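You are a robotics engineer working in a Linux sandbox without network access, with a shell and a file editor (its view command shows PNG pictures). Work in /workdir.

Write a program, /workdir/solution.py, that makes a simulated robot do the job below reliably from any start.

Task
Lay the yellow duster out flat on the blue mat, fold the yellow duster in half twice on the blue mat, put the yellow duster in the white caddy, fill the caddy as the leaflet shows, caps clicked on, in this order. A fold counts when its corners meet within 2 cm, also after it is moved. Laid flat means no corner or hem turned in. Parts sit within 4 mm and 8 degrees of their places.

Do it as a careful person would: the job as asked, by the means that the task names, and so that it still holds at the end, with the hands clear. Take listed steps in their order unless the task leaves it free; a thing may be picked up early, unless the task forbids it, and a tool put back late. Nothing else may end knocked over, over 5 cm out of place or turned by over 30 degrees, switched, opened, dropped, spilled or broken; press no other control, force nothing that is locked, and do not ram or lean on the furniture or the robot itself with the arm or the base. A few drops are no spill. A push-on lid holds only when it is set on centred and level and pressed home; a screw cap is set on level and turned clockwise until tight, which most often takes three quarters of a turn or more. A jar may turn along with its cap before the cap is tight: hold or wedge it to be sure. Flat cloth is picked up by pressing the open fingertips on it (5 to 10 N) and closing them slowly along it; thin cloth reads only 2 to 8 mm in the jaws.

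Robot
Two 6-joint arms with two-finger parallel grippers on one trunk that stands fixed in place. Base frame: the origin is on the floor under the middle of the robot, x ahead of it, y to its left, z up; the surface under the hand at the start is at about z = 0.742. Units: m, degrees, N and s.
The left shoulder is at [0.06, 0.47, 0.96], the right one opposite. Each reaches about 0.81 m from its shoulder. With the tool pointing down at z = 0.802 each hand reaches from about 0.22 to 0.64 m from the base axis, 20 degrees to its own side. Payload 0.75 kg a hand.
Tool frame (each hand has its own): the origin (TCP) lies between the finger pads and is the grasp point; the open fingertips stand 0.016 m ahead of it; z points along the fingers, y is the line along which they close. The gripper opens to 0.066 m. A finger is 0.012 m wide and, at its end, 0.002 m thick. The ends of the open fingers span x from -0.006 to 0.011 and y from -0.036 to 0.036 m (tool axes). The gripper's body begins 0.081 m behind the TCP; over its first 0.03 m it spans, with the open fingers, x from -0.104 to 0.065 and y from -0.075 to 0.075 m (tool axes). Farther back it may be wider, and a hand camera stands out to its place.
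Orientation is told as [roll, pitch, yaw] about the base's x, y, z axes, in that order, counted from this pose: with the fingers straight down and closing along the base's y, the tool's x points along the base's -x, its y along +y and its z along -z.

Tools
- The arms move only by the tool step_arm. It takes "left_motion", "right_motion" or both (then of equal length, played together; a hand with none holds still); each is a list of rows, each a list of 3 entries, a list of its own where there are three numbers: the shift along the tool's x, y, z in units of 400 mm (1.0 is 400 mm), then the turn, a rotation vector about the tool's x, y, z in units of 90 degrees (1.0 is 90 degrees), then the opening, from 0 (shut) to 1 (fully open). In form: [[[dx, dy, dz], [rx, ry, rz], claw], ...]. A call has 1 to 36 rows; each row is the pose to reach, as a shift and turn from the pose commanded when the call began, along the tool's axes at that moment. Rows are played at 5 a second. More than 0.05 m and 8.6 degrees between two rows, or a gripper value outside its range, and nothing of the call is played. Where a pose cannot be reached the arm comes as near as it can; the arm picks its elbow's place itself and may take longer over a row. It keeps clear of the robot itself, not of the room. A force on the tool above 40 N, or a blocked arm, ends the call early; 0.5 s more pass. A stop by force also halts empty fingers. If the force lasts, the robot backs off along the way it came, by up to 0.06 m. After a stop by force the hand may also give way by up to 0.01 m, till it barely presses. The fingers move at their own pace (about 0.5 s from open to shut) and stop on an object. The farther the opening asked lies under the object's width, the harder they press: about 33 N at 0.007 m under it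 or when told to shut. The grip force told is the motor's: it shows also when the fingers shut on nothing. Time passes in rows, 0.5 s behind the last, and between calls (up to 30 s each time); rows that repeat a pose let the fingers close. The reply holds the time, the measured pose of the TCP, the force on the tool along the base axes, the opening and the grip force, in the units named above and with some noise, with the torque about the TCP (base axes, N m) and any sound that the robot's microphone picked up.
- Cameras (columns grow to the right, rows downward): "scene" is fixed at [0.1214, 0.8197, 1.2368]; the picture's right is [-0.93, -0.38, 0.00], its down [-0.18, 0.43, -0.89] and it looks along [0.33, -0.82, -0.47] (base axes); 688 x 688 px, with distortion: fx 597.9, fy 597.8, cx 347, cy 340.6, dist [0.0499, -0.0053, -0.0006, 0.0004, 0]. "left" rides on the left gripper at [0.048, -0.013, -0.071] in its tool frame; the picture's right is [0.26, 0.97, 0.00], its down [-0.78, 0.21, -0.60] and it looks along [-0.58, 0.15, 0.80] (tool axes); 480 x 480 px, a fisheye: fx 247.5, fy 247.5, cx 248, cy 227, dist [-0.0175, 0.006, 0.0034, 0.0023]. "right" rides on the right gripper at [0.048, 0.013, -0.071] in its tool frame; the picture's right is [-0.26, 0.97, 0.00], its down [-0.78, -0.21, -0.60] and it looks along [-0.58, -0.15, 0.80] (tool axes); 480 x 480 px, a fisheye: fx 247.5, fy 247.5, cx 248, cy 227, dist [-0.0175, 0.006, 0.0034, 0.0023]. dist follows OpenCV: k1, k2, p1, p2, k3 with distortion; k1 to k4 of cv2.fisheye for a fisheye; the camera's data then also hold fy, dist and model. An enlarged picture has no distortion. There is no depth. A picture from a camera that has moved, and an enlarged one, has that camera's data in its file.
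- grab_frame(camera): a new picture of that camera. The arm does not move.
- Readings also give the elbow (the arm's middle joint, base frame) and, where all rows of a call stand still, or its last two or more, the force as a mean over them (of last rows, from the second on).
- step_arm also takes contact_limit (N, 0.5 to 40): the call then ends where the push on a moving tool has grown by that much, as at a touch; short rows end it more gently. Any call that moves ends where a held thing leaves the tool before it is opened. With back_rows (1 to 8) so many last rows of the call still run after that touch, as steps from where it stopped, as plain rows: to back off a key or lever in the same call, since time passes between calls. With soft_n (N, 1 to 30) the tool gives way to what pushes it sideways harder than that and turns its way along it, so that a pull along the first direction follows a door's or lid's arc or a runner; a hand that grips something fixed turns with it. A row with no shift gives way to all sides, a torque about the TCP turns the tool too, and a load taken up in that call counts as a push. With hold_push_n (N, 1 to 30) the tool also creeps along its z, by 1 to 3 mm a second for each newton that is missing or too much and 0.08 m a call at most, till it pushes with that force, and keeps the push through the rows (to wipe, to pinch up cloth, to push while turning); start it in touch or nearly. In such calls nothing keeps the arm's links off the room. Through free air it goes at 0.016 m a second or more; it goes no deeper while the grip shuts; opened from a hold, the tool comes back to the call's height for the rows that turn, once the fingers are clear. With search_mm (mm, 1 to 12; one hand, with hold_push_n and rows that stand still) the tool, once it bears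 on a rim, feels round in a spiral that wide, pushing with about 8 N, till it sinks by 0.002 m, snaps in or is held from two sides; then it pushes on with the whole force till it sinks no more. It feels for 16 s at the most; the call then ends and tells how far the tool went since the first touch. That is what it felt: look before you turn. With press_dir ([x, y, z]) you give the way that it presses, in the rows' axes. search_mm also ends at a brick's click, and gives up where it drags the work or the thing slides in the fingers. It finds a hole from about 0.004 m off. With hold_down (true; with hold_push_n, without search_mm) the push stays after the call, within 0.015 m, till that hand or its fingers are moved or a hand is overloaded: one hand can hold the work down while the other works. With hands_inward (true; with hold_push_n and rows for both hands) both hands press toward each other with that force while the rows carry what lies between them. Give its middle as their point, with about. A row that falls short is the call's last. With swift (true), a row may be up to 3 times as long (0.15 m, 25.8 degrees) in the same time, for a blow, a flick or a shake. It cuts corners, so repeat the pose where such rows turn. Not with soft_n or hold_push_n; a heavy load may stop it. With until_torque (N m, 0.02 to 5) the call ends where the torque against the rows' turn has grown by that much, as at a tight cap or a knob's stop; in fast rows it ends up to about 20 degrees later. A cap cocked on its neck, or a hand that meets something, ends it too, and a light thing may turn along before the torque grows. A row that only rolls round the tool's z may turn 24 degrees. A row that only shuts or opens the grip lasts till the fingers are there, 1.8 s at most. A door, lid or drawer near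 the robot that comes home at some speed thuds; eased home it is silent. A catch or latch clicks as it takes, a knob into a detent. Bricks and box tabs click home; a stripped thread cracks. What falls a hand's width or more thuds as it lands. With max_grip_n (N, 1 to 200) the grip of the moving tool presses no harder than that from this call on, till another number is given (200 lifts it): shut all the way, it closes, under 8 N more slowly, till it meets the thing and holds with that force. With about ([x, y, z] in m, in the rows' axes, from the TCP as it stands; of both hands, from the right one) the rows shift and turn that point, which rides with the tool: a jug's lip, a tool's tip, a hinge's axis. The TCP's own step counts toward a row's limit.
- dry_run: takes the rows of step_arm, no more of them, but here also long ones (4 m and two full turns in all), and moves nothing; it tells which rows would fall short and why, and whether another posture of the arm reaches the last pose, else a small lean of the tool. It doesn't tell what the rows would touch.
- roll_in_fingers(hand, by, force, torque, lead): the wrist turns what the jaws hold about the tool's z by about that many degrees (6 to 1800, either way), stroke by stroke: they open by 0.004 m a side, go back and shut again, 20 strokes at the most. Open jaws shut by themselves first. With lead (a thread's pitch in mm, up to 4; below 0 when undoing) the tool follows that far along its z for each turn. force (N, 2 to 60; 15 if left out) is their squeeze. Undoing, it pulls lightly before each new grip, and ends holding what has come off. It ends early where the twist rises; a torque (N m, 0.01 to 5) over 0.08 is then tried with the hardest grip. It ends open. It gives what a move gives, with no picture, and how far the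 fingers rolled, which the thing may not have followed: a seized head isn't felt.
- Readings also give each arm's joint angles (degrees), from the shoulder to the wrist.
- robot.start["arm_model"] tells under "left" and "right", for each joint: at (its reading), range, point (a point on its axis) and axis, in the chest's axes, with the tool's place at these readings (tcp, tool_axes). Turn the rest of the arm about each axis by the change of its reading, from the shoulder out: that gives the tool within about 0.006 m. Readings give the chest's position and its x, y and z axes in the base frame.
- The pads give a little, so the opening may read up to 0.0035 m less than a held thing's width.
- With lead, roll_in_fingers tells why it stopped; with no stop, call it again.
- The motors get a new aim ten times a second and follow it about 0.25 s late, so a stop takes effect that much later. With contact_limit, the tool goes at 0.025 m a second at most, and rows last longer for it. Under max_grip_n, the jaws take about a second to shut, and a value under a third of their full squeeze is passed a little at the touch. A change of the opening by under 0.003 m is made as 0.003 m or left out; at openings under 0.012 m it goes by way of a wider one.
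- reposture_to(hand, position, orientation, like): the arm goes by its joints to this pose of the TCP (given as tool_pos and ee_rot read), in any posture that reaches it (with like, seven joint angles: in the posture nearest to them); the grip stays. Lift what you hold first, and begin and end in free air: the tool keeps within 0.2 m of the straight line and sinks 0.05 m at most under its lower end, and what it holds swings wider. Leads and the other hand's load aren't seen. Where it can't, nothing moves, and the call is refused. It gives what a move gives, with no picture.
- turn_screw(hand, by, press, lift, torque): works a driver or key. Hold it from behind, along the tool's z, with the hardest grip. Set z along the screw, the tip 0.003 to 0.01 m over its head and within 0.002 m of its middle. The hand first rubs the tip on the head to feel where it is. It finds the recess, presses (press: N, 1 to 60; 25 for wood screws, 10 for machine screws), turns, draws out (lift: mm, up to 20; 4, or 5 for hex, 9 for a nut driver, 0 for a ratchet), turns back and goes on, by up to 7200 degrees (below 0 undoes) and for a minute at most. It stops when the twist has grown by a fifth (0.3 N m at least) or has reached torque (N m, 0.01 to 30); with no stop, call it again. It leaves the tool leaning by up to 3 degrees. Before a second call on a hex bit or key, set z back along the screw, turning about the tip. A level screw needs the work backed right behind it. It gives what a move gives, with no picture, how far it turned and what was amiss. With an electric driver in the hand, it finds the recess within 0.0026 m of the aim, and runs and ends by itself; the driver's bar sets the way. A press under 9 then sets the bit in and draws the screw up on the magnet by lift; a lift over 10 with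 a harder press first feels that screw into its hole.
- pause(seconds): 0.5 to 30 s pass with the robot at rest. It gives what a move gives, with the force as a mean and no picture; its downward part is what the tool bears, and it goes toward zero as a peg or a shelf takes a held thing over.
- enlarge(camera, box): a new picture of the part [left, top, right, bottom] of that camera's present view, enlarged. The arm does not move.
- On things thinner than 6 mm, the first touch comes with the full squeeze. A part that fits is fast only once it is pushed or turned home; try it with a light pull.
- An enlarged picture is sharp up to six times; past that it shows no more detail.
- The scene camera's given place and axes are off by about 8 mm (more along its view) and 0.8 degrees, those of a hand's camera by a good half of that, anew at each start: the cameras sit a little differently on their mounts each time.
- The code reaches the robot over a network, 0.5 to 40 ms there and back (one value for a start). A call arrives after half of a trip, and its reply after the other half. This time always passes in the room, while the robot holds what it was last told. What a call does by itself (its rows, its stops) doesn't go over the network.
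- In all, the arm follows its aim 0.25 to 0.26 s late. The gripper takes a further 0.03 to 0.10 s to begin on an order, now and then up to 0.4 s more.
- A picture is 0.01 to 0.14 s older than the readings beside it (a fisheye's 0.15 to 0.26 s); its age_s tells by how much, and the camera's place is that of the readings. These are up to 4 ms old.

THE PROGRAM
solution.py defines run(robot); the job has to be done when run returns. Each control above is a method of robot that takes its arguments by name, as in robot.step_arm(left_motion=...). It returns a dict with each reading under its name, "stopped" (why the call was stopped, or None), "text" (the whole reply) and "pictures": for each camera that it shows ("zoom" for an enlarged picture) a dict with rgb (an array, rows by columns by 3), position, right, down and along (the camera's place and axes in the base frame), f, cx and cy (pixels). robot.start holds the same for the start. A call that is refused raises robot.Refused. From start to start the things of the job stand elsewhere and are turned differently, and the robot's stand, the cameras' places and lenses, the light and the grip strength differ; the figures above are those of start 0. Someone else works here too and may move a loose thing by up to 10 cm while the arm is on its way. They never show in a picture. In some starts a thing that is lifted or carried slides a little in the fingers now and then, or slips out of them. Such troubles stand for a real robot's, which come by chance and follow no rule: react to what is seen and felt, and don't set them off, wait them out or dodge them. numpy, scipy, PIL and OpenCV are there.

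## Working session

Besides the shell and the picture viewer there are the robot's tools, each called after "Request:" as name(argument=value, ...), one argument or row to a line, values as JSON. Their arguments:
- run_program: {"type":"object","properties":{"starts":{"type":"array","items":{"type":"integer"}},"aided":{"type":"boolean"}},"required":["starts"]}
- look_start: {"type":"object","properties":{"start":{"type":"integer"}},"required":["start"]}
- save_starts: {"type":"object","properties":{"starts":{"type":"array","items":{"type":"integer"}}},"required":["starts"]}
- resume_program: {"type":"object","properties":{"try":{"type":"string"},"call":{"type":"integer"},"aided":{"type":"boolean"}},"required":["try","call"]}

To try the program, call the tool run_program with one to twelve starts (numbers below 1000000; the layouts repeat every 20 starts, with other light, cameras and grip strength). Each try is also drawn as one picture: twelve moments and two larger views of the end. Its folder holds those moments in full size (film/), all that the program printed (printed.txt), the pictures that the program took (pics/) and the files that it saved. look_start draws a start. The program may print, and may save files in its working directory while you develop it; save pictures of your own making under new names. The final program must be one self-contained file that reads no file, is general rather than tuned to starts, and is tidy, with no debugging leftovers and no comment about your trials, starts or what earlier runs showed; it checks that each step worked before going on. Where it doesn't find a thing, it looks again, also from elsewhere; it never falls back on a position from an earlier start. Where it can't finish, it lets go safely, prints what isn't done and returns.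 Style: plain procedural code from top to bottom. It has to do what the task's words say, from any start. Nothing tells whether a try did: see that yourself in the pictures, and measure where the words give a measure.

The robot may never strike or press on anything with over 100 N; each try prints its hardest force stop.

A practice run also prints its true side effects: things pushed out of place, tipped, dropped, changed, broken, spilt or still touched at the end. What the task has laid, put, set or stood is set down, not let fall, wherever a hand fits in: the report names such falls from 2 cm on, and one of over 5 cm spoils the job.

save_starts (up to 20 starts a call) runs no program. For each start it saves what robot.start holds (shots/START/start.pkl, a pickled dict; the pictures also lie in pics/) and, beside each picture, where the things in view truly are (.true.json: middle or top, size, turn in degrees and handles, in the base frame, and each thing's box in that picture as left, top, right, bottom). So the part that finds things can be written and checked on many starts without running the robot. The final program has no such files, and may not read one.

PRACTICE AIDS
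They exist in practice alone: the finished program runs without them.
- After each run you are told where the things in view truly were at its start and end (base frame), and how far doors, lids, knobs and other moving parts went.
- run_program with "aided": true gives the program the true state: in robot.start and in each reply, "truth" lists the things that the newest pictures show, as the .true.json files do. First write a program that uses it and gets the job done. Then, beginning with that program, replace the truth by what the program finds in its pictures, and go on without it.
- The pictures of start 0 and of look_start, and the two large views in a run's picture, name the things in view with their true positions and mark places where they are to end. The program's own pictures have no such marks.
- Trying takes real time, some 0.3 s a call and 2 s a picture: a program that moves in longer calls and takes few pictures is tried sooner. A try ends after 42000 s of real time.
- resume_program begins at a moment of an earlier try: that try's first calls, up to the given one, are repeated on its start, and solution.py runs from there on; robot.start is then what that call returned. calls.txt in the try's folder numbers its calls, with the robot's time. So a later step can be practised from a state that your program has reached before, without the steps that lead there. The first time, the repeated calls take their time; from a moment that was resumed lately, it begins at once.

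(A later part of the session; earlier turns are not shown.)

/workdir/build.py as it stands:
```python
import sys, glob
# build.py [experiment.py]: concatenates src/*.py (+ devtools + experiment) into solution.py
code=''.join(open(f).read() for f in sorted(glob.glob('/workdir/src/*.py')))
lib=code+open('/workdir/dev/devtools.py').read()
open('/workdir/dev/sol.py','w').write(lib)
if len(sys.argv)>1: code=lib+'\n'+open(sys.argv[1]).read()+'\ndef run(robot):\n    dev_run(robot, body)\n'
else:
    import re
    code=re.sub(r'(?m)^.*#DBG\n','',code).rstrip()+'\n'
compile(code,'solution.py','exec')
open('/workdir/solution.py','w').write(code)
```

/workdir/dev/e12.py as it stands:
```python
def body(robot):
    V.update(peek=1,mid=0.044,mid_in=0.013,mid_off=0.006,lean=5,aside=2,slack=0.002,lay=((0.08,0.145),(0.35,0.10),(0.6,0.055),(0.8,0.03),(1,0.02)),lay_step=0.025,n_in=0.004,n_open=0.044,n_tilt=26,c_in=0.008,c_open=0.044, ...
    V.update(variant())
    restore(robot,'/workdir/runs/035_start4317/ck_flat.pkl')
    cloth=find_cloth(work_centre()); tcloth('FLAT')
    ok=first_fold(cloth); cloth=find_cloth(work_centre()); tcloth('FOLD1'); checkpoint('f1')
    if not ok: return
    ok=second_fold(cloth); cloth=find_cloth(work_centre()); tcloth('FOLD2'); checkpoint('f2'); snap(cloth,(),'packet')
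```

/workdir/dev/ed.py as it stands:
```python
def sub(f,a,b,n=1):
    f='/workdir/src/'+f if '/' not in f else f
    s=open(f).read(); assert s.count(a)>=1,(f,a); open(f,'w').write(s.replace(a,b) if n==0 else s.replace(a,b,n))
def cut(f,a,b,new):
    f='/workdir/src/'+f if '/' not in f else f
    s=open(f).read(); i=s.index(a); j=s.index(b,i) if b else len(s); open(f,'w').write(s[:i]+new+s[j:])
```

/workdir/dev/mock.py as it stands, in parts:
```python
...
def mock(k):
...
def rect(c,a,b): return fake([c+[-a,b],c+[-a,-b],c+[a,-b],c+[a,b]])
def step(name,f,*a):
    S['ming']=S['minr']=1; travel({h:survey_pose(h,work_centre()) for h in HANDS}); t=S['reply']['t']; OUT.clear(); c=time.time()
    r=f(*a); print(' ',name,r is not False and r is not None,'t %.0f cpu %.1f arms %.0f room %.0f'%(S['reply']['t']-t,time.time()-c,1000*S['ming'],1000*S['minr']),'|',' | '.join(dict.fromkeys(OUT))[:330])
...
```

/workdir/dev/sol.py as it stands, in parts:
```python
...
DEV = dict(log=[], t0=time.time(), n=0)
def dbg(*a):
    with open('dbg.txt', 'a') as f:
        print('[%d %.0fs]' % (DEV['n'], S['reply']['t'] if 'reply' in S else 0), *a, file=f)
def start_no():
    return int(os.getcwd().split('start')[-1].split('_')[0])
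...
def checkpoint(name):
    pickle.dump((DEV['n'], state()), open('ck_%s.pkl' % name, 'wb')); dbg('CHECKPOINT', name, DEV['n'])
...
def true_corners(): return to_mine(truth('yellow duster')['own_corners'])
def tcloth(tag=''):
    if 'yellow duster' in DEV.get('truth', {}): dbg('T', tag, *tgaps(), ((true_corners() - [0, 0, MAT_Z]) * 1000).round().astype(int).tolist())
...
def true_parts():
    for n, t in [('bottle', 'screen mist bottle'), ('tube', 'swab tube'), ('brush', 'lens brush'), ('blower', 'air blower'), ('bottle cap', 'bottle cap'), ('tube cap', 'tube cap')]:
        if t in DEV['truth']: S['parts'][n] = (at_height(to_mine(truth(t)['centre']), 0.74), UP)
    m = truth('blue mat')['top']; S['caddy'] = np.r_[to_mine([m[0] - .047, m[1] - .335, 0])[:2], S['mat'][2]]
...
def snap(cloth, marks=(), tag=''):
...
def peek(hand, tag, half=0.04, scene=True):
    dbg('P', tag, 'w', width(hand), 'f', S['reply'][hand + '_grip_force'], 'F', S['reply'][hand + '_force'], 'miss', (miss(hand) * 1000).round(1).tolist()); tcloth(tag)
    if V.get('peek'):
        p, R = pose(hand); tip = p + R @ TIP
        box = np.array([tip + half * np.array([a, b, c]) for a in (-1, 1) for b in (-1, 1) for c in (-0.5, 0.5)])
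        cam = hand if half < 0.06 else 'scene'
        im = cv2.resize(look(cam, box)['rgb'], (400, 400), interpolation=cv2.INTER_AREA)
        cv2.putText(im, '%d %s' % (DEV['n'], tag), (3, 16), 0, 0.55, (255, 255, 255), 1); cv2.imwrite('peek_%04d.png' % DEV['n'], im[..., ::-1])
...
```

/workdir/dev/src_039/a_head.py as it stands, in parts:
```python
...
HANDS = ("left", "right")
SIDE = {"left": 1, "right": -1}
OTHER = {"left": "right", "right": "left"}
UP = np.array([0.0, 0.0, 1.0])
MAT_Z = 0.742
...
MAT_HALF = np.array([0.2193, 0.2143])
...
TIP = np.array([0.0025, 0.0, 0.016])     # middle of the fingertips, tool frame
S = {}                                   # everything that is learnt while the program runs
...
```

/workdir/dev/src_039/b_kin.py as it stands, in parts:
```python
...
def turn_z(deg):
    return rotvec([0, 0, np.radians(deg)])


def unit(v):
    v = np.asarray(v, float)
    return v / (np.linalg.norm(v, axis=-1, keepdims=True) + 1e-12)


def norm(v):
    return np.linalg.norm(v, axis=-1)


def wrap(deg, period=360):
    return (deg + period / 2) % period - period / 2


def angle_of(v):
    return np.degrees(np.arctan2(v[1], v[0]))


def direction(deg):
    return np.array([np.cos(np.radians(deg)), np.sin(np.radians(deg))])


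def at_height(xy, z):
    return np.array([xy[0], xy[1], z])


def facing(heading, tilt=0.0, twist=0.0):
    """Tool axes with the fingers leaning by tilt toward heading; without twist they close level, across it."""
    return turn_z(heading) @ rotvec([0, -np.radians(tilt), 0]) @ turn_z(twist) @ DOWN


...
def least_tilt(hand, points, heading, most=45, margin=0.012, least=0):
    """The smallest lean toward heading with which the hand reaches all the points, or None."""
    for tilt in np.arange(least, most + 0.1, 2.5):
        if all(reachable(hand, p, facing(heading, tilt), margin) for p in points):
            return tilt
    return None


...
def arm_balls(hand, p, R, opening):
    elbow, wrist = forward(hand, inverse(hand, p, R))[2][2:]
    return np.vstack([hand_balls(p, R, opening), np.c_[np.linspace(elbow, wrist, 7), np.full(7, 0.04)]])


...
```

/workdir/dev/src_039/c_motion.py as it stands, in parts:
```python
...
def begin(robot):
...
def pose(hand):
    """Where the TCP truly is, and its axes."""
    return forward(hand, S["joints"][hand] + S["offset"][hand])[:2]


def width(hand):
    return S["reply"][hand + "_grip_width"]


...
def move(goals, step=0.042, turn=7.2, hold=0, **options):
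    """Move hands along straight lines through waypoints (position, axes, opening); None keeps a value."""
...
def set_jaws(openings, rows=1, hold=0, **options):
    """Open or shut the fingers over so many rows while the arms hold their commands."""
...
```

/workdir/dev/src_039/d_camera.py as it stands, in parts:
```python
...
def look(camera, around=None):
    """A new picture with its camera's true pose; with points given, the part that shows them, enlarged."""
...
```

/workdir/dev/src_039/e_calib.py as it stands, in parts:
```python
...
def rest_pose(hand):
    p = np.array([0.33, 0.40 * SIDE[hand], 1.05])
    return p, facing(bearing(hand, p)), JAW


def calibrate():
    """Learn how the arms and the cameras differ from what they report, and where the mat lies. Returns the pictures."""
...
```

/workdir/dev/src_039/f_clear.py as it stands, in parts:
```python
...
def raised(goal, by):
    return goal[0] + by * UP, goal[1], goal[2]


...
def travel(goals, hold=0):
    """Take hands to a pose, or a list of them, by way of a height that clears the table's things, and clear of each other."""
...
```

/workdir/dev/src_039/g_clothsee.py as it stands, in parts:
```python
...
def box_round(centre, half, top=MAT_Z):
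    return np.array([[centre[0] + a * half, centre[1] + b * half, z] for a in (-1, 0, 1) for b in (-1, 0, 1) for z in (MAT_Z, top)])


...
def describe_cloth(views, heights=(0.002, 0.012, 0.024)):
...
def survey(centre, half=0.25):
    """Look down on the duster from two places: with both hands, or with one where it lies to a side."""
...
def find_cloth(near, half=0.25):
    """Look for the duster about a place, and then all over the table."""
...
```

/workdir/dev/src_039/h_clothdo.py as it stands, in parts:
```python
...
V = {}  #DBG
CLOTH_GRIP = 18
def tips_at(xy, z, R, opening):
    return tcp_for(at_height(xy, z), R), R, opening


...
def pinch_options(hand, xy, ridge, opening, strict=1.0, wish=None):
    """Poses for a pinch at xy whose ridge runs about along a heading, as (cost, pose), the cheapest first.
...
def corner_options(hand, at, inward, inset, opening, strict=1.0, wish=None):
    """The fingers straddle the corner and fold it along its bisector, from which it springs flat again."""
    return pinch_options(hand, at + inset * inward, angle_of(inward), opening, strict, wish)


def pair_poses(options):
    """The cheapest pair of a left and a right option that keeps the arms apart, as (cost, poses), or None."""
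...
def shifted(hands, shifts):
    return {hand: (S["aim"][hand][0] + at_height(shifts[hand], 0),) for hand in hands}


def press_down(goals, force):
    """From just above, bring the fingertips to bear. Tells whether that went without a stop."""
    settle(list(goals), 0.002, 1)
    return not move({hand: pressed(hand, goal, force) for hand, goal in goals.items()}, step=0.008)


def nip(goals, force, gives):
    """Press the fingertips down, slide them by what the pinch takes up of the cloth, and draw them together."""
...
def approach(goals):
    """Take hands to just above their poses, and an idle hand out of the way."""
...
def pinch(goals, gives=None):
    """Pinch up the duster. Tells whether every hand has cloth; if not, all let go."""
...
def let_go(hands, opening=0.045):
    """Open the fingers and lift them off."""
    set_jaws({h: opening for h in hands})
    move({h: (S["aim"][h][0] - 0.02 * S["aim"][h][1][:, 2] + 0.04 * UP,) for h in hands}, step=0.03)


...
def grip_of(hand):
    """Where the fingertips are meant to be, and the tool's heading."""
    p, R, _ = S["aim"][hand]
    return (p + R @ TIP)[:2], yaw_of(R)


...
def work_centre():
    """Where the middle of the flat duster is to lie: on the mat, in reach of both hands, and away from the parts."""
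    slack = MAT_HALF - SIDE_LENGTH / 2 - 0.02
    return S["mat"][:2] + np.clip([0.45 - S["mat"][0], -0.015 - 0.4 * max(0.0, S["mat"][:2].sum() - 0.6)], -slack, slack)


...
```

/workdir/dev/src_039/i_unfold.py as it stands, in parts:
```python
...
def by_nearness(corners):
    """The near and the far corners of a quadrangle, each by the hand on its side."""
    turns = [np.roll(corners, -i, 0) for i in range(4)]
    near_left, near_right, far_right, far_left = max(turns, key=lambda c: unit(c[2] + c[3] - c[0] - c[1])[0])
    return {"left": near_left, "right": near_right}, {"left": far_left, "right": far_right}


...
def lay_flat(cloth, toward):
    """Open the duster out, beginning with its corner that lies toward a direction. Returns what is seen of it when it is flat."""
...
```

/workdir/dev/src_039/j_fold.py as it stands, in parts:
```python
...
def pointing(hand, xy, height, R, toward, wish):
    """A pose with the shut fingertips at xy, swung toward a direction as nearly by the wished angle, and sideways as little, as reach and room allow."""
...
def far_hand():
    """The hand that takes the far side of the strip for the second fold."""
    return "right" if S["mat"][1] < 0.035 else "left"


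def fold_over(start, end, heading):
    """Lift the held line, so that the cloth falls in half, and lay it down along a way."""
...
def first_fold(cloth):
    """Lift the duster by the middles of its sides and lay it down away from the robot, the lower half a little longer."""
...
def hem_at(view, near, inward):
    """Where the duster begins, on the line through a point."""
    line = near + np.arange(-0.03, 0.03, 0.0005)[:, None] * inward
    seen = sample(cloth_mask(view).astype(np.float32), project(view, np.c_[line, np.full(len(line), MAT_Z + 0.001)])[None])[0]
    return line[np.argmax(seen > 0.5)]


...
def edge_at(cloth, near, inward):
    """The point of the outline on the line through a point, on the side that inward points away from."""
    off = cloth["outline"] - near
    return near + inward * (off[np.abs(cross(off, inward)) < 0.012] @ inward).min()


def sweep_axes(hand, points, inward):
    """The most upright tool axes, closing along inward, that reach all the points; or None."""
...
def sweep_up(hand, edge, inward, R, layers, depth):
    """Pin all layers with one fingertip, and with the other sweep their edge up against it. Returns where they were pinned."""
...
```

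```bash
cd /workdir && cat > dev/e14.py <<'E'
def slide_top(goals, slides, force=2.5, lift=0.04):
    approach(goals)
    if press_down({h: raised(g, 0.003) for h, g in goals.items()}, force):
        start = {h: pose(h)[0] for h in goals}
        move(shifted(goals, slides), step=0.005)
        left = {h: slides[h] - (pose(h)[0] - start[h])[:2] for h in goals}
        if max(norm(v) for v in left.values()) > 0.0015:
            move(shifted(goals, left), step=0.005)
        dbg('slid', *[(h[0], ((start[h] - goals[h][0]) * 1000).round().tolist(), (slides[h] * 1000).round().tolist(), (left[h] * 1000).round().tolist(), ((pose(h)[0] - start[h]) * 1000).round().tolist()) for h in goals])
    move({h: (at_height(pose(h)[0], goals[h][0][2] + lift), goals[h][1]) for h in goals}, step=0.02)

def align_top(cloth, T, B):
    near, far = by_nearness(cloth['corners'])
    inward = {h: unit(unit(far[h] - near[h]) + unit(near[OTHER[h]] - near[h])) for h in HANDS}
    for it in range(4):
        C = true_corners()
        found = pair_poses({h: corner_options(h, C[B[h]][:2], inward[h], 0.02, 0.01, 3, angle_of(inward[h])) for h in HANDS})[1]
        if it == 0: travel({h: raised(g, 0.06) for h, g in found.items()}, hold=1)
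        else: move({h: raised(g, 0.06) for h, g in found.items()}, hold=1)
        for h in HANDS:
            v = look(h, box_round(C[B[h]][:2] + 0.02 * inward[h], 0.055)); DEV['log'][-1]['view']['tag'] = 'end'
        C = true_corners(); tcloth('align%d' % it)
        pulls = {h: C[B[h]][:2] - C[T[h]][:2] + V['over'] * unit(near[h] - far[h]) for h in HANDS}
        dbg('pulls', *[(pulls[h] * 1000).round().tolist() for h in HANDS], 'z', [((C[T[h]][2] - MAT_Z) * 1000).round() for h in HANDS], [((C[B[h]][2] - MAT_Z) * 1000).round() for h in HANDS])
        hands = [h for h in HANDS if norm(pulls[h]) > 0.0035]
        if not hands or it == 3: break
        goals = {h: tips_at(C[T[h]][:2] + V['s_in'] * inward[h], (found[h][0] + found[h][1] @ TIP)[2], found[h][1], 0.01) for h in HANDS}
        move({h: raised(goals[h], 0.05) for h in hands})
        slide_top({h: goals[h] for h in hands}, pulls, V['s_force'])

def fold_two(cloth):
    near, far = by_nearness(cloth["corners"])
    outer, inner = far_hand(), OTHER[far_hand()]
    hem, crease = (near["left"] + near["right"]) / 2, (far["left"] + far["right"]) / 2
    inward = direction(angle_of(near["left"] + far["left"] - near["right"] - far["right"]) - 90)
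    hem, crease = edge_at(cloth, hem, inward), edge_at(cloth, crease, -inward)
    def poses():
        options = {inner: [o for o in pinch_options(inner, hem + (0.005 + V['n_in']) * inward, angle_of(inward), V['n_open'], 20, angle_of(inward)) if -o[1][1][2, 2] < np.cos(np.radians(V['n_tilt']))],
                   outer: pinch_options(outer, crease + (0.005 - V['c_in']) * inward, angle_of(inward), V['c_open'], 20, angle_of(inward))}
        return pair_poses(options)[1]
    found = poses(); snap(cloth, found, 'strip')
    dbg('mid err', ((hem - true_corners()[:, :2].mean(0)) * 1000).round(1))
    travel({h: raised(goal, 0.05) for h, goal in found.items()}, hold=1)
    hem = hem_at(look(inner, box_round(hem, 0.04)), hem, inward)
    found = poses(); inw = at_height(inward, 0)
    slide_top({inner: (found[inner][0] + 0.008 * inw, *found[inner][1:])}, {inner: V['push'] * inward}, V['s_force'], 0.015)
    move({inner: raised(found[inner], 0.05)}, hold=1); peek(inner, 'pushed')
    if V['mode'] == 'upright':
        tilt = least_tilt(inner, [at_height(hem, MAT_Z + 0.012), at_height(hem, MAT_Z + 0.06)], angle_of(inward), 45, 0.006, -10)
        g = tips_at(hem + (V['n_in'] + 0.004 + 0.005 * np.sign(tilt)) * inward, MAT_Z + 0.0055 * abs(np.sin(np.radians(tilt))) - 0.001, facing(angle_of(inward), tilt), V['n_open'])
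        approach({inner: g}) if False else travel({outer: rest_pose(outer)})
        move({inner: raised(g, 0.05)}); approach({inner: g}); nip({inner: g}, V['force'], None)
        move({inner: tips_at(hem + 0.008 * inward, MAT_Z + 0.012, g[1], 0.0)}, step=0.01)
        move({inner: tips_at(hem + 0.008 * inward, MAT_Z + 0.012, found[inner][1], 0.0)}, turn=5, hold=1); peek(inner, 'tilted')
        travel({outer: [raised(found[outer], z) for z in (0.05, 0.02, 0.011)]}); nip({outer: found[outer]}, V['force'], None)
    else:
        approach(found); nip(found, V['force'], None)
        if V['mode'] == 'regrasp':
            g = found[inner]; peek(inner, 'first')
            move({inner: (g[0] + 0.004 * UP, g[1])}, step=0.01); set_jaws({inner: 0.03})
            deeper = g[0] + (V['push'] + 0.006) * inw
            move({inner: [(g[0] + 0.012 * UP,), (deeper + 0.012 * UP,), (deeper + 0.004 * UP,)]}, step=0.008, hold=1); peek(inner, 'over')
            set_jaws({inner: 0.0}, hold=2, max_grip_n=CLOTH_GRIP); dbg('regrasp', width(inner))
    move({h: (at_height(S["aim"][h][0], g[0][2] + 0.045), g[1]) for h, g in found.items()}, step=0.02, hold=1)
    peek(inner, 'lifted', 0.059)
    x = (grip_of("left")[0] + grip_of("right")[0])[0] / 2
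    end = np.array([x, max(S["mat"][1] - MAT_HALF[1] + 0.035, -0.1) if outer == "right" else 0.0])
    reach = np.sqrt(0.72 ** 2 - (grip_of("right")[0][0] - S["shoulder"]["right"][0]) ** 2) + S["shoulder"]["right"][1]
    V['slack'] = V['slack2']
    return fold_over(np.array([x, min(end[1] + 0.23, reach)]), end, 90 + SIDE[inner] * 90)

def away(cloth):
    near, far = by_nearness(cloth["corners"]); centre = cloth['corners'].mean(0)
    left = unit(near["left"] + far["left"] - near["right"] - far["right"])
    turn = wrap(S["caddy"][2] + 90 - angle_of(left)); spin = turn_z(turn)[:2, :2]
    if V['where'] == 'corner':
        inward = direction(angle_of(left) + 45); edge = edge_at(cloth, far['right'], inward); depth = 0.04
    else:
        inward = left; edge = edge_at(cloth, (near["right"] + far["right"]) / 2, inward); depth = 0.03
    snap(cloth, [edge], 'packet')
    if V['where'] == 'ridge':
        goal = pinch_options('right', edge + 0.004 * inward, angle_of(inward), 0.04, 20, angle_of(inward))[0][1]
        if not pinch({'right': goal}): return False
        R, pin = goal[1], edge + 0.004 * inward; peek('right', 'lifted')
    else:
        R = sweep_axes("right", [at_height(edge + 0.01 * inward, MAT_Z + z) for z in (0.01, 0.05)], inward)
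        pin = sweep_up("right", edge, inward, R, 4, depth)
        if pin is None: let_go(['right']); return False
    trail = ((cloth['outline'] - pin) @ inward).max()
    R, back = turn_z(turn) @ R, spin @ inward
    last = S['caddy'][:2] + spin @ (pin - centre) - 0.004 * back
    if V['carry'] == 'low':
        marks = [(pin - 0.04 * inward, 0.05), (last + 0.17 * back, 0.07), (last + 0.07 * back, 0.07), (last + 0.012 * back, 0.045), (last, 0.02)]
        cut = 2
    else:
        first = last + (trail + 0.008) * back
        marks = [(pin + 0.25 * trail * inward, 0.65 * trail), (pin + 0.8 * trail * inward, trail + 0.05), (first, trail + 0.05), (first - 0.005 * back, trail + 0.012)]
        marks += [(first + t * (last - first), h * trail + 0.02) for t, h in ((0.25, 0.75), (0.55, 0.45), (0.85, 0.12), (1, 0))]
        cut = 3
    way = [pointing("right", xy, height, R, back, 0) for xy, height in marks]
    move({"right": way[:cut]}, step=0.02, hold=1); peek('right', 'wall', 0.14)
    move({"right": way[cut:]}, step=0.02); peek('right', 'in', 0.14)
    let_go(["right"], 0.03)
    return True

def body(robot):
    k = start_no() // 20 % 12
    V.update(steps=12, unp=4, give=0.008, inset=0.02, open=0.038)
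    V.update(peek=1, mid=0.044, mid_in=0.013, mid_off=0.010, lean=5, aside=2, slack=0.002, lay=((0.08,0.145),(0.35,0.10),(0.6,0.055),(0.8,0.03),(1,0.02)), lay_step=0.025,
             n_in=0.004, n_open=0.044, n_tilt=26, c_in=0.008, c_open=0.044, tilt=7.5, thick=1.0, outside=0.008, press=8, rows=6, calls=1,
             over=0.0, s_in=0.022, s_force=2.0, force=7, mode=['plain', 'regrasp', 'upright'][k % 3], push=[0.016, 0.012, 0.012][k % 3], slack2=[0.002, -0.003][k // 3 % 2])
    V['where'], V['carry'] = [('middle', 'low'), ('middle', 'hang'), ('corner', 'hang'), ('ridge', 'low')][k % 4]
    begin(robot); views = calibrate(); dbg(k, V['mode'], V['slack2'], V['where'], V['carry'])
    heap = describe_cloth(views); true_parts()
    cloth = lay_flat(find_cloth(heap['centre']), unit([1, -0.35])); checkpoint('flat'); tcloth('FLAT')
    for _ in range(2):
        C = true_corners(); o = np.argsort(C[:, 0])
        T = dict(zip(HANDS, sorted(o[:2], key=lambda i: -C[i, 1]))); B = dict(zip(HANDS, sorted(o[2:], key=lambda i: -C[i, 1])))
        ok = first_fold(cloth); cloth = find_cloth(work_centre())
        if ok: break
    tcloth('FOLD1'); dbg('TB', T, B); S['TB'] = T, B; checkpoint('f1')
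    if cloth['share'] > 0.62: return
    snap(cloth, (), 'fold1')
    align_top(cloth, T, B); cloth = find_cloth(work_centre()); tcloth('ALIGNED'); checkpoint('al')
    ok = fold_two(cloth); cloth = find_cloth(work_centre()); tcloth('FOLD2'); checkpoint('f2')
    if cloth['share'] > 0.35: snap(cloth, (), 'bad'); return
    at = by_nearness(cloth['corners'])[0]['left']; inward = unit(cloth['centre'] - at)
    travel({'left': raised(corner_options('left', at, inward, 0.02, 0.01, 3, angle_of(inward))[0][1], 0.06)}, hold=1)
    look('left', box_round(at + 0.02 * inward, 0.055)); DEV['log'][-1]['view']['tag'] = 'loose'
    away(cloth)
    cloth = survey(S['caddy'][:2]); tcloth('TRAY'); snap(cloth, (), 'tray'); checkpoint('tray')
E
python3 build.py dev/e14.py; cat dev/m10.py dev/mock.py
```

```text
import sys; sys.path.insert(0,'/workdir/dev')
from mock import *
import re
exec(re.search(r"V\.update\(peek.*\)",open('/workdir/dev/e12.py').read()).group(0))
for k in map(int,sys.argv[1:]):
    mock(k); m=S['mat'][:2]; print('LAYOUT',k,m); c=work_centre(); sq=rect(c,.155,.155)
    sol.peek=lambda h,tag,*a: OUT.append('%s %s %s'%(tag,lean('left'),lean('right'))) if tag in('hang','down') else None
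    old=sol.dbg; sol.dbg=lambda *a: OUT.append(' '.join(map(str,a))) if a[0]=='unreached' else old(*a)
    lean=lambda h:(S['aim'][h][1][:2,2]*100).round().astype(int).tolist()
    step('fold1',first_fold,sq); e=(grip_of('left')[0]+grip_of('right')[0])/2+at_height([0,0],0)[:2]
    step('fold2',second_fold,rect(e-[.068,0],.079,.156)); e=(grip_of('left')[0]+grip_of('right')[0])/2; print('    end',e.round(3))
# kinematic stand-in for checking cloth code paths offline: python3 dev/mock.py layouts...
import sys,glob; sys.path.insert(0,'/workdir/dev')
import sol
from sol import *
OUT=[]
def mock(k):
    log,vs=load_run('030_start2406'); DEV['truth']={}
    for g in glob.glob('/workdir/shots/%d/**/*.true.json'%k,recursive=True):
        j=json.load(open(g)); j=j if isinstance(j,list) else j.get('things',j)
        for t in j: DEV['truth'].setdefault(t['name']+('2' if t['name']=='white caddy' and 'centre' in t else ''),t)
    S['mat']=np.r_[truth('blue mat')['top'][:2],0]; S['parts']={}; true_parts(); S['adrift']=set(); S.update({'last seen':{},'stowed':set(),'clicks':0})
    if k==18: del S['parts']['blower']
    for h in HANDS: S['offset'][h]*=0; S['aim'][h]=rest_pose(h); S['joints'][h]=inverse(h,*rest_pose(h)[:2]); S['command'][h]=rest_pose(h)[:2]
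    S['reply']['t']=0
    def send(rows,**o):
        n=len(next(iter(rows.values()))); S['reply']['t']+=0.5+0.2*n; ob=obstacles()
        for i in range(n):
            for h,r in rows.items():
                p,R,op=r[i]; S['command'][h]=(p,R); q=inverse(h,p,R,S['joints'][h])
                if np.abs(q-S['joints'][h]).max()>0.6: OUT.append('JUMP %s %s %s'%(h,np.degrees(S['joints'][h]).round(),np.degrees(q).round()))
                if norm(forward(h,q)[0]-p)>0.003: OUT.append('UNREACH %s %s'%(h,p.round(3)))
                if abs(q[3])>1.5 or abs(q[5])>2.97 or not 0.05<q[4]<2.15: OUT.append('WRIST %s %s'%(h,np.degrees(q).round()))
                S['joints'][h]=q; S['reply'][h+'_grip_width']=max(op,0.002); S['reply'][h+'_grip_force']=30
                S['minr']=min(S['minr'],gap(fine_balls(*pose(h),width(h)),ob))
            S['ming']=min(S['ming'],arms_gap(*[(*pose(h),width(h)) for h in HANDS]))
    sol.send=send; sol.command_for=lambda h,q: forward(h,q)[:2]; sol.look=lambda *a:None; sol.tcloth=sol.snap=sol.checkpoint=lambda *a:None
    sol.hem_at=lambda v,near,out: near
    sol.dbg=lambda *a: OUT.append(' '.join(map(str,a))) if a[0] in('short','lean') else OUT.append(str([x[:3] for x in a[1:]])) if a[0]=='nip' else OUT.append('slack %s'%a[1]) if a[0]=='laid' and a[1] else None
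def fake(corners):
    c=np.array(corners,float); c=c if cross(c[1]-c[0],c[2]-c[1])>0 else c[::-1]
    cells=np.zeros(PLAN.shape[:2],np.uint8); cv2.fillPoly(cells,[np.round((c-PLAN[0,0])/CELL)[:,::-1].astype(np.int32)],1)
    o=outline_of(cells); return dict(corners=c,centre=PLAN[cells>0].mean(0),outline=o,tips=outline_tips(o),share=cells.sum()*(CELL/SIDE_LENGTH)**2)
def rect(c,a,b): return fake([c+[-a,b],c+[-a,-b],c+[a,-b],c+[a,b]])
def step(name,f,*a):
    S['ming']=S['minr']=1; travel({h:survey_pose(h,work_centre()) for h in HANDS}); t=S['reply']['t']; OUT.clear(); c=time.time()
    r=f(*a); print(' ',name,r is not False and r is not None,'t %.0f cpu %.1f arms %.0f room %.0f'%(S['reply']['t']-t,time.time()-c,1000*S['ming'],1000*S['minr']),'|',' | '.join(dict.fromkeys(OUT))[:330])
if __name__=='__main__':
  V.update(steps=12,unp=4,give=0.008,inset=0.018,open=0.032,mid=0.044,mid_in=0.013,c_in=0.022,c_open=0.034,back=0.033,m_in=0.014,m_open=0.04,inset3=0.025,open3=0.06,put='stack',put_unp=1)
  for k in map(int,sys.argv[1:]):
    mock(k); m=S['mat'][:2]; print('LAYOUT',k,m); c=work_centre(); sq=rect(c,.155,.155)
    h=m+[-.135,.34]
    step('fetch',fetch,fake([h+[.097,-.035],h+[.04,.07],h+[-.06,.06],h+[-.06,-.08]]),unit([1,-.35]),0)
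    step('kite',lambda:spread_away(best_pair(fake([c+[.16,.16],c+[-.08,.06],c+[-.13,-.12],c+[.02,-.11]]),True,0)))
    step('tri',lambda:spread_away(best_pair(fake([c+[.17,.185],c+[-.12,.1],c+[-.03,-.185]]),False,0)))
    step('toward',spread_toward,sq,0)
    step('smooth',lambda:smooth(rect(c,.148,.148)) or 1)
    step('fold1',first_fold,sq); y=grip_of('left')[0][1]; s=np.sign(y); x=max(m[0]-.2193+.015,.275)+.156; st=rect(np.array([x,y-s*.075]),.156,.075)
    lo=OTHER[closed_side()]; near,far=by_nearness(st['corners'])
    for row,sg in ((near,1),(far,-1)):
        g=hover_pose(lo,row[lo],unit([sg,-SIDE[lo]])); print('   hover',g and (round(yaw_of(g[1])),round(np.degrees(np.arccos(-g[1][2,2]))),g[0][2].round(3)),end='')
    print()
    step('fold2',second_fold,st); e=(grip_of('left')[0]+grip_of('right')[0])/2
    for V['put'] in ('stack','closed'): step('put'+V['put'],put_away,rect(e-[.075,0],.075,.075))
```

```bash
cd /workdir && cat > dev/m14.py <<'E'
import sys; sys.path.insert(0,'/workdir/dev')
from mock import *
import re
src=open('/workdir/dev/e14.py').read(); exec(src,sol.__dict__)
k=0
exec(re.search(r"V\.update\(peek.*\n.*\n.*",src).group(0))
for n,k in enumerate(map(int,sys.argv[1:])):
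    mock(k); m=S['mat'][:2]; print('LAYOUT',k,m); c=work_centre(); sq=rect(c,.155,.155)
    sol.peek=lambda h,tag,*a: None; sol.look=lambda *a:None; DEV['log']=[dict(view={})]
    step('fold1',first_fold,sq); e=(grip_of('left')[0]+grip_of('right')[0])/2
    st=rect(e-[.068,0],.079,.156); cc=st['corners']
    sol.true_corners=lambda: np.c_[[cc[0]+[.02,0],cc[1]+[.02,.005],cc[0],cc[1]],np.full(4,.744)]
    step('align',sol.align_top,st,dict(left=0,right=1),dict(left=2,right=3))
    V['mode']=['plain','regrasp','upright'][n%3]
    step('fold2',sol.fold_two,st); e=(grip_of('left')[0]+grip_of('right')[0])/2; print('    end',e.round(3))
    V['where'], V['carry'] = [('middle', 'low'), ('middle', 'hang'), ('corner', 'hang'), ('ridge', 'low')][n % 4]
    step('away',sol.away,rect(e+[0,.07],.078,.078))
E
time python3 dev/m14.py 0 1 2 3 8 17 2>&1 | cut -c1-260
```

```text
LAYOUT 0 [0.466 0.01 ]
  fold1 True t 14 cpu 0.6 arms 52 room 20 | [('l', 18, -90), ('r', 18, 90)]
  align False t 21 cpu 1.9 arms 52 room 19 | 
  fold2 True t 22 cpu 1.7 arms -7 room 23 | [('l', 30, 0), ('r', 12, 0)]
    end [ 0.377 -0.101]
  away True t 15 cpu 0.1 arms 41 room 16 | 
LAYOUT 1 [0.566 0.11 ]
  fold1 True t 14 cpu 0.6 arms 114 room 13 | [('l', 18, -90), ('r', 18, 90)]
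  align False t 21 cpu 1.8 arms 124 room 22 | 
  fold2 True t 25 cpu 1.1 arms 0 room 63 | [('l', 18, 0), ('r', 42, 7)]
    end [ 0.452 -0.   ]
  away True t 18 cpu 0.2 arms 16 room 16 | 
LAYOUT 2 [0.466 0.11 ]
  fold1 True t 14 cpu 0.6 arms 102 room 19 | [('l', 18, -90), ('r', 18, 90)]
  align False t 21 cpu 1.7 arms 104 room 19 | 
  fold2 True t 36 cpu 1.7 arms -29 room 27 | [('r', 15, 0)] | [('l', 12, 0)]
    end [ 0.378 -0.001]
  away True t 20 cpu 0.2 arms 32 room 18 | 
LAYOUT 3 [ 0.566 -0.04 ]
  fold1 True t 14 cpu 0.6 arms 112 room 19 | [('l', 18, -90), ('r', 18, 90)]
  align False t 21 cpu 1.9 arms 120 room 30 | 
  fold2 True t 21 cpu 0.8 arms 6 room 84 | [('l', 36, 0), ('r', 15, 0)]
    end [ 0.443 -0.1  ]
  away True t 14 cpu 0.3 arms 32 room 6 | [('r', 18, 90)]
LAYOUT 8 [ 0.466 -0.09 ]
  fold1 True t 14 cpu 0.6 arms 107 room 10 | [('l', 18, -90), ('r', 18, 90)]
  align False t 21 cpu 1.7 arms 112 room 65 | 
  fold2 True t 27 cpu 1.6 arms -14 room 26 | [('l', 27, 0), ('r', 12, 0)]
    end [ 0.389 -0.1  ]
  away True t 16 cpu 0.1 arms 20 room 16 | 
LAYOUT 17 [ 0.516 -0.04 ]
  fold1 True t 14 cpu 0.6 arms 85 room 20 | [('l', 18, -90), ('r', 18, 90)]
  align False t 21 cpu 1.7 arms 85 room 30 | 
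  fold2 True t 36 cpu 1.4 arms 6 room 34 | [('l', 5, 0)] | [('r', 18, 0)]
    end [ 0.392 -0.101]
  away True t 19 cpu 0.2 arms 19 room 17 | 
real	0m25.849s
user	0m25.780s
sys	0m0.116s
```

```bash
cd /workdir && cat > dev/m15.py <<'E'
import sys; sys.path.insert(0,'/workdir/dev')
from mock import *
import re
src=open('/workdir/dev/e14.py').read(); exec(src,sol.__dict__)
k=0
exec(re.search(r"V\.update\(peek.*\n.*\n.*",src).group(0))
for n,k in enumerate(map(int,sys.argv[1:])):
    mock(k); m=S['mat'][:2]; print('LAYOUT',k,m); c=work_centre(); sq=rect(c,.155,.155)
    sol.peek=lambda h,tag,*a: None; sol.look=lambda *a:None; DEV['log']=[dict(view={})]
    step('fold1',first_fold,sq); e=(grip_of('left')[0]+grip_of('right')[0])/2
    st=rect(e-[.068,0],.079,.156); cc=st['corners']
    sol.true_corners=lambda: np.c_[[cc[0]+[.02,0],cc[1]+[.02,.005],cc[0],cc[1]],np.full(4,.744)]
    V['mode']=['plain','regrasp','upright'][n%3]
    snd=sol.send
    def send(rows,**o):
        S['ming']=1; snd(rows,**o)
        if S['ming']<0.012:
            a,b=[arm_balls(h,*pose(h),width(h)) for h in HANDS]; D=norm(a[:,None,:3]-b[None,:,:3])-a[:,None,3]-b[None,:,3]
            print('   ',[f.name for f in traceback.extract_stack()[-5:-1]],round(S['ming']*1000),'end',round(D.min()*1000),np.unravel_index(D.argmin(),D.shape),[(pose(h)[0].round(3).tolist(),pose(h)[1][:2,2].round(2).tolist()) for h in HANDS])
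    sol.send=send
    step('fold2',sol.fold_two,st)
E
time python3 dev/m15.py 0 1 2 8 2>&1 | sed 's/np.int64//g' | cut -c1-260
```

```text
LAYOUT 0 [0.466 0.01 ]
  fold1 True t 14 cpu 0.6 arms 52 room 20 | [('l', 18, -90), ('r', 18, 90)]
    ['slide_top', 'approach', 'move', 'follow'] 12 end 12 ((15), (10)) [([0.316, -0.02, 0.77], [0.5, 0.0]), ([0.458, -0.02, 0.808], [0.21, 0.0])]
    ['slide_top', 'press_down', 'move', 'follow'] 7 end 7 ((15), (10)) [([0.315, -0.019, 0.76], [0.5, 0.0]), ([0.458, -0.02, 0.808], [0.21, 0.0])]
    ['fold_two', 'slide_top', 'move', 'follow'] -7 end -7 ((15), (10)) [([0.331, -0.019, 0.76], [0.5, 0.0]), ([0.458, -0.02, 0.808], [0.21, 0.0])]
    ['fold_two', 'slide_top', 'move', 'follow'] 2 end 2 ((15), (10)) [([0.331, -0.019, 0.774], [0.5, 0.0]), ([0.458, -0.02, 0.808], [0.21, 0.0])]
  fold2 True t 22 cpu 1.7 arms 32 room 23 | [('l', 30, 0), ('r', 12, 0)]
LAYOUT 1 [0.566 0.11 ]
  fold1 True t 14 cpu 0.5 arms 114 room 13 | [('l', 18, -90), ('r', 18, 90)]
    ['step', 'fold_two', 'move', 'follow'] 0 end 4 ((21), (15)) [([0.521, 0.083, 0.75], [0.3, 0.01]), ([0.394, 0.079, 0.762], [0.66, 0.09])]
    ['<module>', 'step', 'fold_two', 'set_jaws'] 4 end 4 ((21), (15)) [([0.521, 0.083, 0.75], [0.3, 0.01]), ([0.394, 0.079, 0.762], [0.66, 0.09])]
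    ['step', 'fold_two', 'move', 'follow'] 5 end 9 ((21), (15)) [([0.521, 0.083, 0.804], [0.31, -0.0]), ([0.394, 0.079, 0.803], [0.66, 0.09])]
    ['fold_two', 'fold_over', 'move', 'follow'] 2 end 39 ((10), (2)) [([0.52, 0.162, 0.938], [0.31, 0.07]), ([0.395, 0.156, 0.933], [0.67, 0.43])]
    ['fold_two', 'fold_over', 'move', 'follow'] 4 end 9 ((13), (15)) [([0.518, 0.002, 0.778], [0.39, -0.13]), ([0.395, -0.002, 0.775], [0.67, 0.13])]
    ['fold_two', 'fold_over', 'let_go', 'set_jaws'] 9 end 9 ((13), (15)) [([0.518, 0.002, 0.778], [0.39, -0.13]), ([0.395, -0.002, 0.775], [0.67, 0.13])]
  fold2 True t 25 cpu 1.4 arms 12 room 63 | [('l', 18, 0), ('r', 42, 7)]
LAYOUT 2 [0.466 0.11 ]
  fold1 True t 14 cpu 0.7 arms 102 room 19 | [('l', 18, -90), ('r', 18, 90)]
    ['slide_top', 'approach', 'move', 'follow'] 4 end 4 ((10), (15)) [([0.458, 0.08, 0.808], [0.21, -0.0]), ([0.316, 0.08, 0.77], [0.45, 0.0])]
    ['slide_top', 'press_down', 'move', 'follow'] -1 end -1 ((10), (15)) [([0.458, 0.08, 0.808], [0.21, -0.0]), ([0.316, 0.079, 0.759], [0.45, -0.0])]
    ['fold_two', 'slide_top', 'move', 'follow'] -15 end -15 ((10), (15)) [([0.458, 0.08, 0.808], [0.21, -0.0]), ([0.332, 0.079, 0.759], [0.45, -0.0])]
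    ['fold_two', 'slide_top', 'move', 'follow'] -4 end -4 ((10), (15)) [([0.458, 0.08, 0.808], [0.21, -0.0]), ([0.332, 0.079, 0.774], [0.45, -0.0])]
    ['step', 'fold_two', 'move', 'follow'] 6 end 17 ((21), (15)) [([0.458, 0.08, 0.808], [0.21, -0.0]), ([0.308, 0.08, 0.809], [0.45, -0.0])]
    ['fold_two', 'travel', 'move', 'follow'] -29 end 241 ((5), (4)) [([0.33, 0.4, 1.05], [-0.0, 0.0]), ([0.308, 0.08, 0.809], [0.45, -0.0])]
    ['fold_two', 'travel', 'move', 'follow'] -16 end 20 ((12), (15)) [([0.458, 0.08, 0.769], [0.21, -0.0]), ([0.307, 0.08, 0.769], [0.45, 0.0])]
    ['nip', 'press_down', 'move', 'follow'] 9 end 9 ((21), (15)) [([0.455, 0.083, 0.751], [0.2, 0.01]), ([0.307, 0.08, 0.769], [0.45, 0.0])]
    ['step', 'fold_two', 'nip', 'set_jaws'] 9 end 9 ((21), (15)) [([0.455, 0.083, 0.751], [0.2, 0.01]), ([0.307, 0.08, 0.769], [0.45, 0.0])]
    ['step', 'fold_two', 'move', 'follow'] 11 end 18 ((12), (15)) [([0.455, 0.083, 0.803], [0.21, -0.0]), ([0.307, 0.08, 0.804], [0.45, 0.0])]
    ['fold_two', 'fold_over', 'move', 'follow'] 4 end 46 ((9), (15)) [([0.454, 0.203, 0.938], [0.21, 0.08]), ([0.308, 0.195, 0.934], [0.47, 0.56])]
  fold2 True t 36 cpu 1.9 arms 21 room 27 | [('r', 15, 0)] | [('l', 12, 0)]
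LAYOUT 8 [ 0.466 -0.09 ]
  fold1 True t 14 cpu 0.6 arms 107 room 10 | [('l', 18, -90), ('r', 18, 90)]
    ['slide_top', 'approach', 'move', 'follow'] 4 end 4 ((15), (10)) [([0.316, -0.06, 0.77], [0.45, 0.0]), ([0.458, -0.06, 0.808], [0.21, -0.0])]
    ['slide_top', 'press_down', 'move', 'follow'] -1 end -1 ((15), (10)) [([0.316, -0.059, 0.76], [0.45, 0.0]), ([0.458, -0.06, 0.808], [0.21, -0.0])]
    ['fold_two', 'slide_top', 'move', 'follow'] -14 end -14 ((15), (10)) [([0.332, -0.059, 0.76], [0.45, 0.0]), ([0.458, -0.06, 0.808], [0.21, -0.0])]
    ['fold_two', 'slide_top', 'move', 'follow'] -4 end -4 ((15), (10)) [([0.332, -0.059, 0.774], [0.45, -0.0]), ([0.458, -0.06, 0.808], [0.21, -0.0])]
    ['step', 'fold_two', 'move', 'follow'] 6 end 16 ((15), (21)) [([0.308, -0.06, 0.809], [0.45, -0.0]), ([0.458, -0.06, 0.808], [0.21, -0.0])]
    ['fold_two', 'fold_over', 'move', 'follow'] 10 end 32 ((15), (4)) [([0.308, 0.128, 0.937], [0.47, 0.1]), ([0.452, 0.12, 0.935], [0.33, 0.58])]
    ['fold_two', 'fold_over', 'move', 'follow'] 8 end 21 ((15), (12)) [([0.308, -0.1, 0.777], [0.47, -0.02]), ([0.454, -0.101, 0.778], [0.21, 0.1])]
  fold2 True t 22 cpu 2.2 arms 23 room 26 | [('l', 27, 0), ('r', 12, 0)]
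real	0m10.541s
user	0m10.681s
sys	0m0.052s
```

```bash
cd /workdir && PYTHONPATH=dev python3 - <<'E'
from ed import *
import os
f='/workdir/dev/e14.py'; s=open(f).read()
s=s.replace("""    travel({h: raised(goal, 0.05) for h, goal in found.items()}, hold=1)
    hem = hem_at""","""    def beside(): return [(found[outer][0] + [0.01, SIDE[outer] * y, z], *found[outer][1:]) for y, z in ((0.17, 0.13), (0.06, 0.05), (0, 0.03))]
    travel({inner: raised(found[inner], 0.05), outer: beside()[0]}, hold=1)
    hem = hem_at""")
s=s.replace("""        approach({inner: g}) if False else travel({outer: rest_pose(outer)})
""","")
s=s.replace("""        travel({outer: [raised(found[outer], z) for z in (0.05, 0.02, 0.011)]}); nip""","""        move({outer: beside()[1:] + [raised(found[outer], 0.011)]}); nip""")
s=s.replace("""        approach(found); nip(found, V['force'], None)""","""        move({outer: beside()[1:]}); approach(found); nip(found, V['force'], None)""")
open(f,'w').write(s)
E
python3 dev/m15.py 0 1 2 8 2>&1 | sed 's/np.int64//g' | cut -c1-200 | grep -v fold_over; python3 build.py dev/e14.py
```

```text
LAYOUT 0 [0.466 0.01 ]
  fold1 True t 14 cpu 0.7 arms 52 room 20 | [('l', 18, -90), ('r', 18, 90)]
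  fold2 True t 23 cpu 1.6 arms 32 room 23 | [('l', 30, 0), ('r', 12, 0)]
LAYOUT 1 [0.566 0.11 ]
  fold1 True t 14 cpu 0.6 arms 114 room 13 | [('l', 18, -90), ('r', 18, 90)]
    ['step', 'fold_two', 'move', 'follow'] 0 end 4 ((21), (15)) [([0.521, 0.083, 0.75], [0.3, 0.01]), ([0.394, 0.079, 0.762], [0.66, 0.09])]
    ['<module>', 'step', 'fold_two', 'set_jaws'] 4 end 4 ((21), (15)) [([0.521, 0.083, 0.75], [0.3, 0.01]), ([0.394, 0.079, 0.762], [0.66, 0.09])]
    ['step', 'fold_two', 'move', 'follow'] 5 end 9 ((21), (15)) [([0.521, 0.083, 0.804], [0.31, -0.0]), ([0.394, 0.079, 0.803], [0.66, 0.09])]
  fold2 True t 27 cpu 1.1 arms 12 room 63 | [('l', 18, 0), ('r', 42, 7)]
LAYOUT 2 [0.466 0.11 ]
  fold1 True t 14 cpu 0.6 arms 102 room 19 | [('l', 18, -90), ('r', 18, 90)]
    ['nip', 'press_down', 'move', 'follow'] 9 end 9 ((21), (15)) [([0.455, 0.083, 0.751], [0.2, 0.01]), ([0.307, 0.08, 0.769], [0.45, 0.0])]
    ['step', 'fold_two', 'nip', 'set_jaws'] 9 end 9 ((21), (15)) [([0.455, 0.083, 0.751], [0.2, 0.01]), ([0.307, 0.08, 0.769], [0.45, 0.0])]
    ['step', 'fold_two', 'move', 'follow'] 11 end 18 ((12), (15)) [([0.455, 0.083, 0.803], [0.21, -0.0]), ([0.307, 0.08, 0.804], [0.45, 0.0])]
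  fold2 True t 29 cpu 1.5 arms 21 room 27 | [('r', 15, 0)] | [('l', 12, 0)]
LAYOUT 8 [ 0.466 -0.09 ]
  fold1 True t 14 cpu 0.6 arms 107 room 10 | [('l', 18, -90), ('r', 18, 90)]
    ['step', 'fold_two', 'move', 'follow'] 10 end 10 ((15), (21)) [([0.308, -0.06, 0.809], [0.45, -0.0]), ([0.468, -0.06, 0.788], [0.21, -0.0])]
  fold2 True t 24 cpu 1.6 arms 23 room 26 | [('l', 27, 0), ('r', 12, 0)]
```

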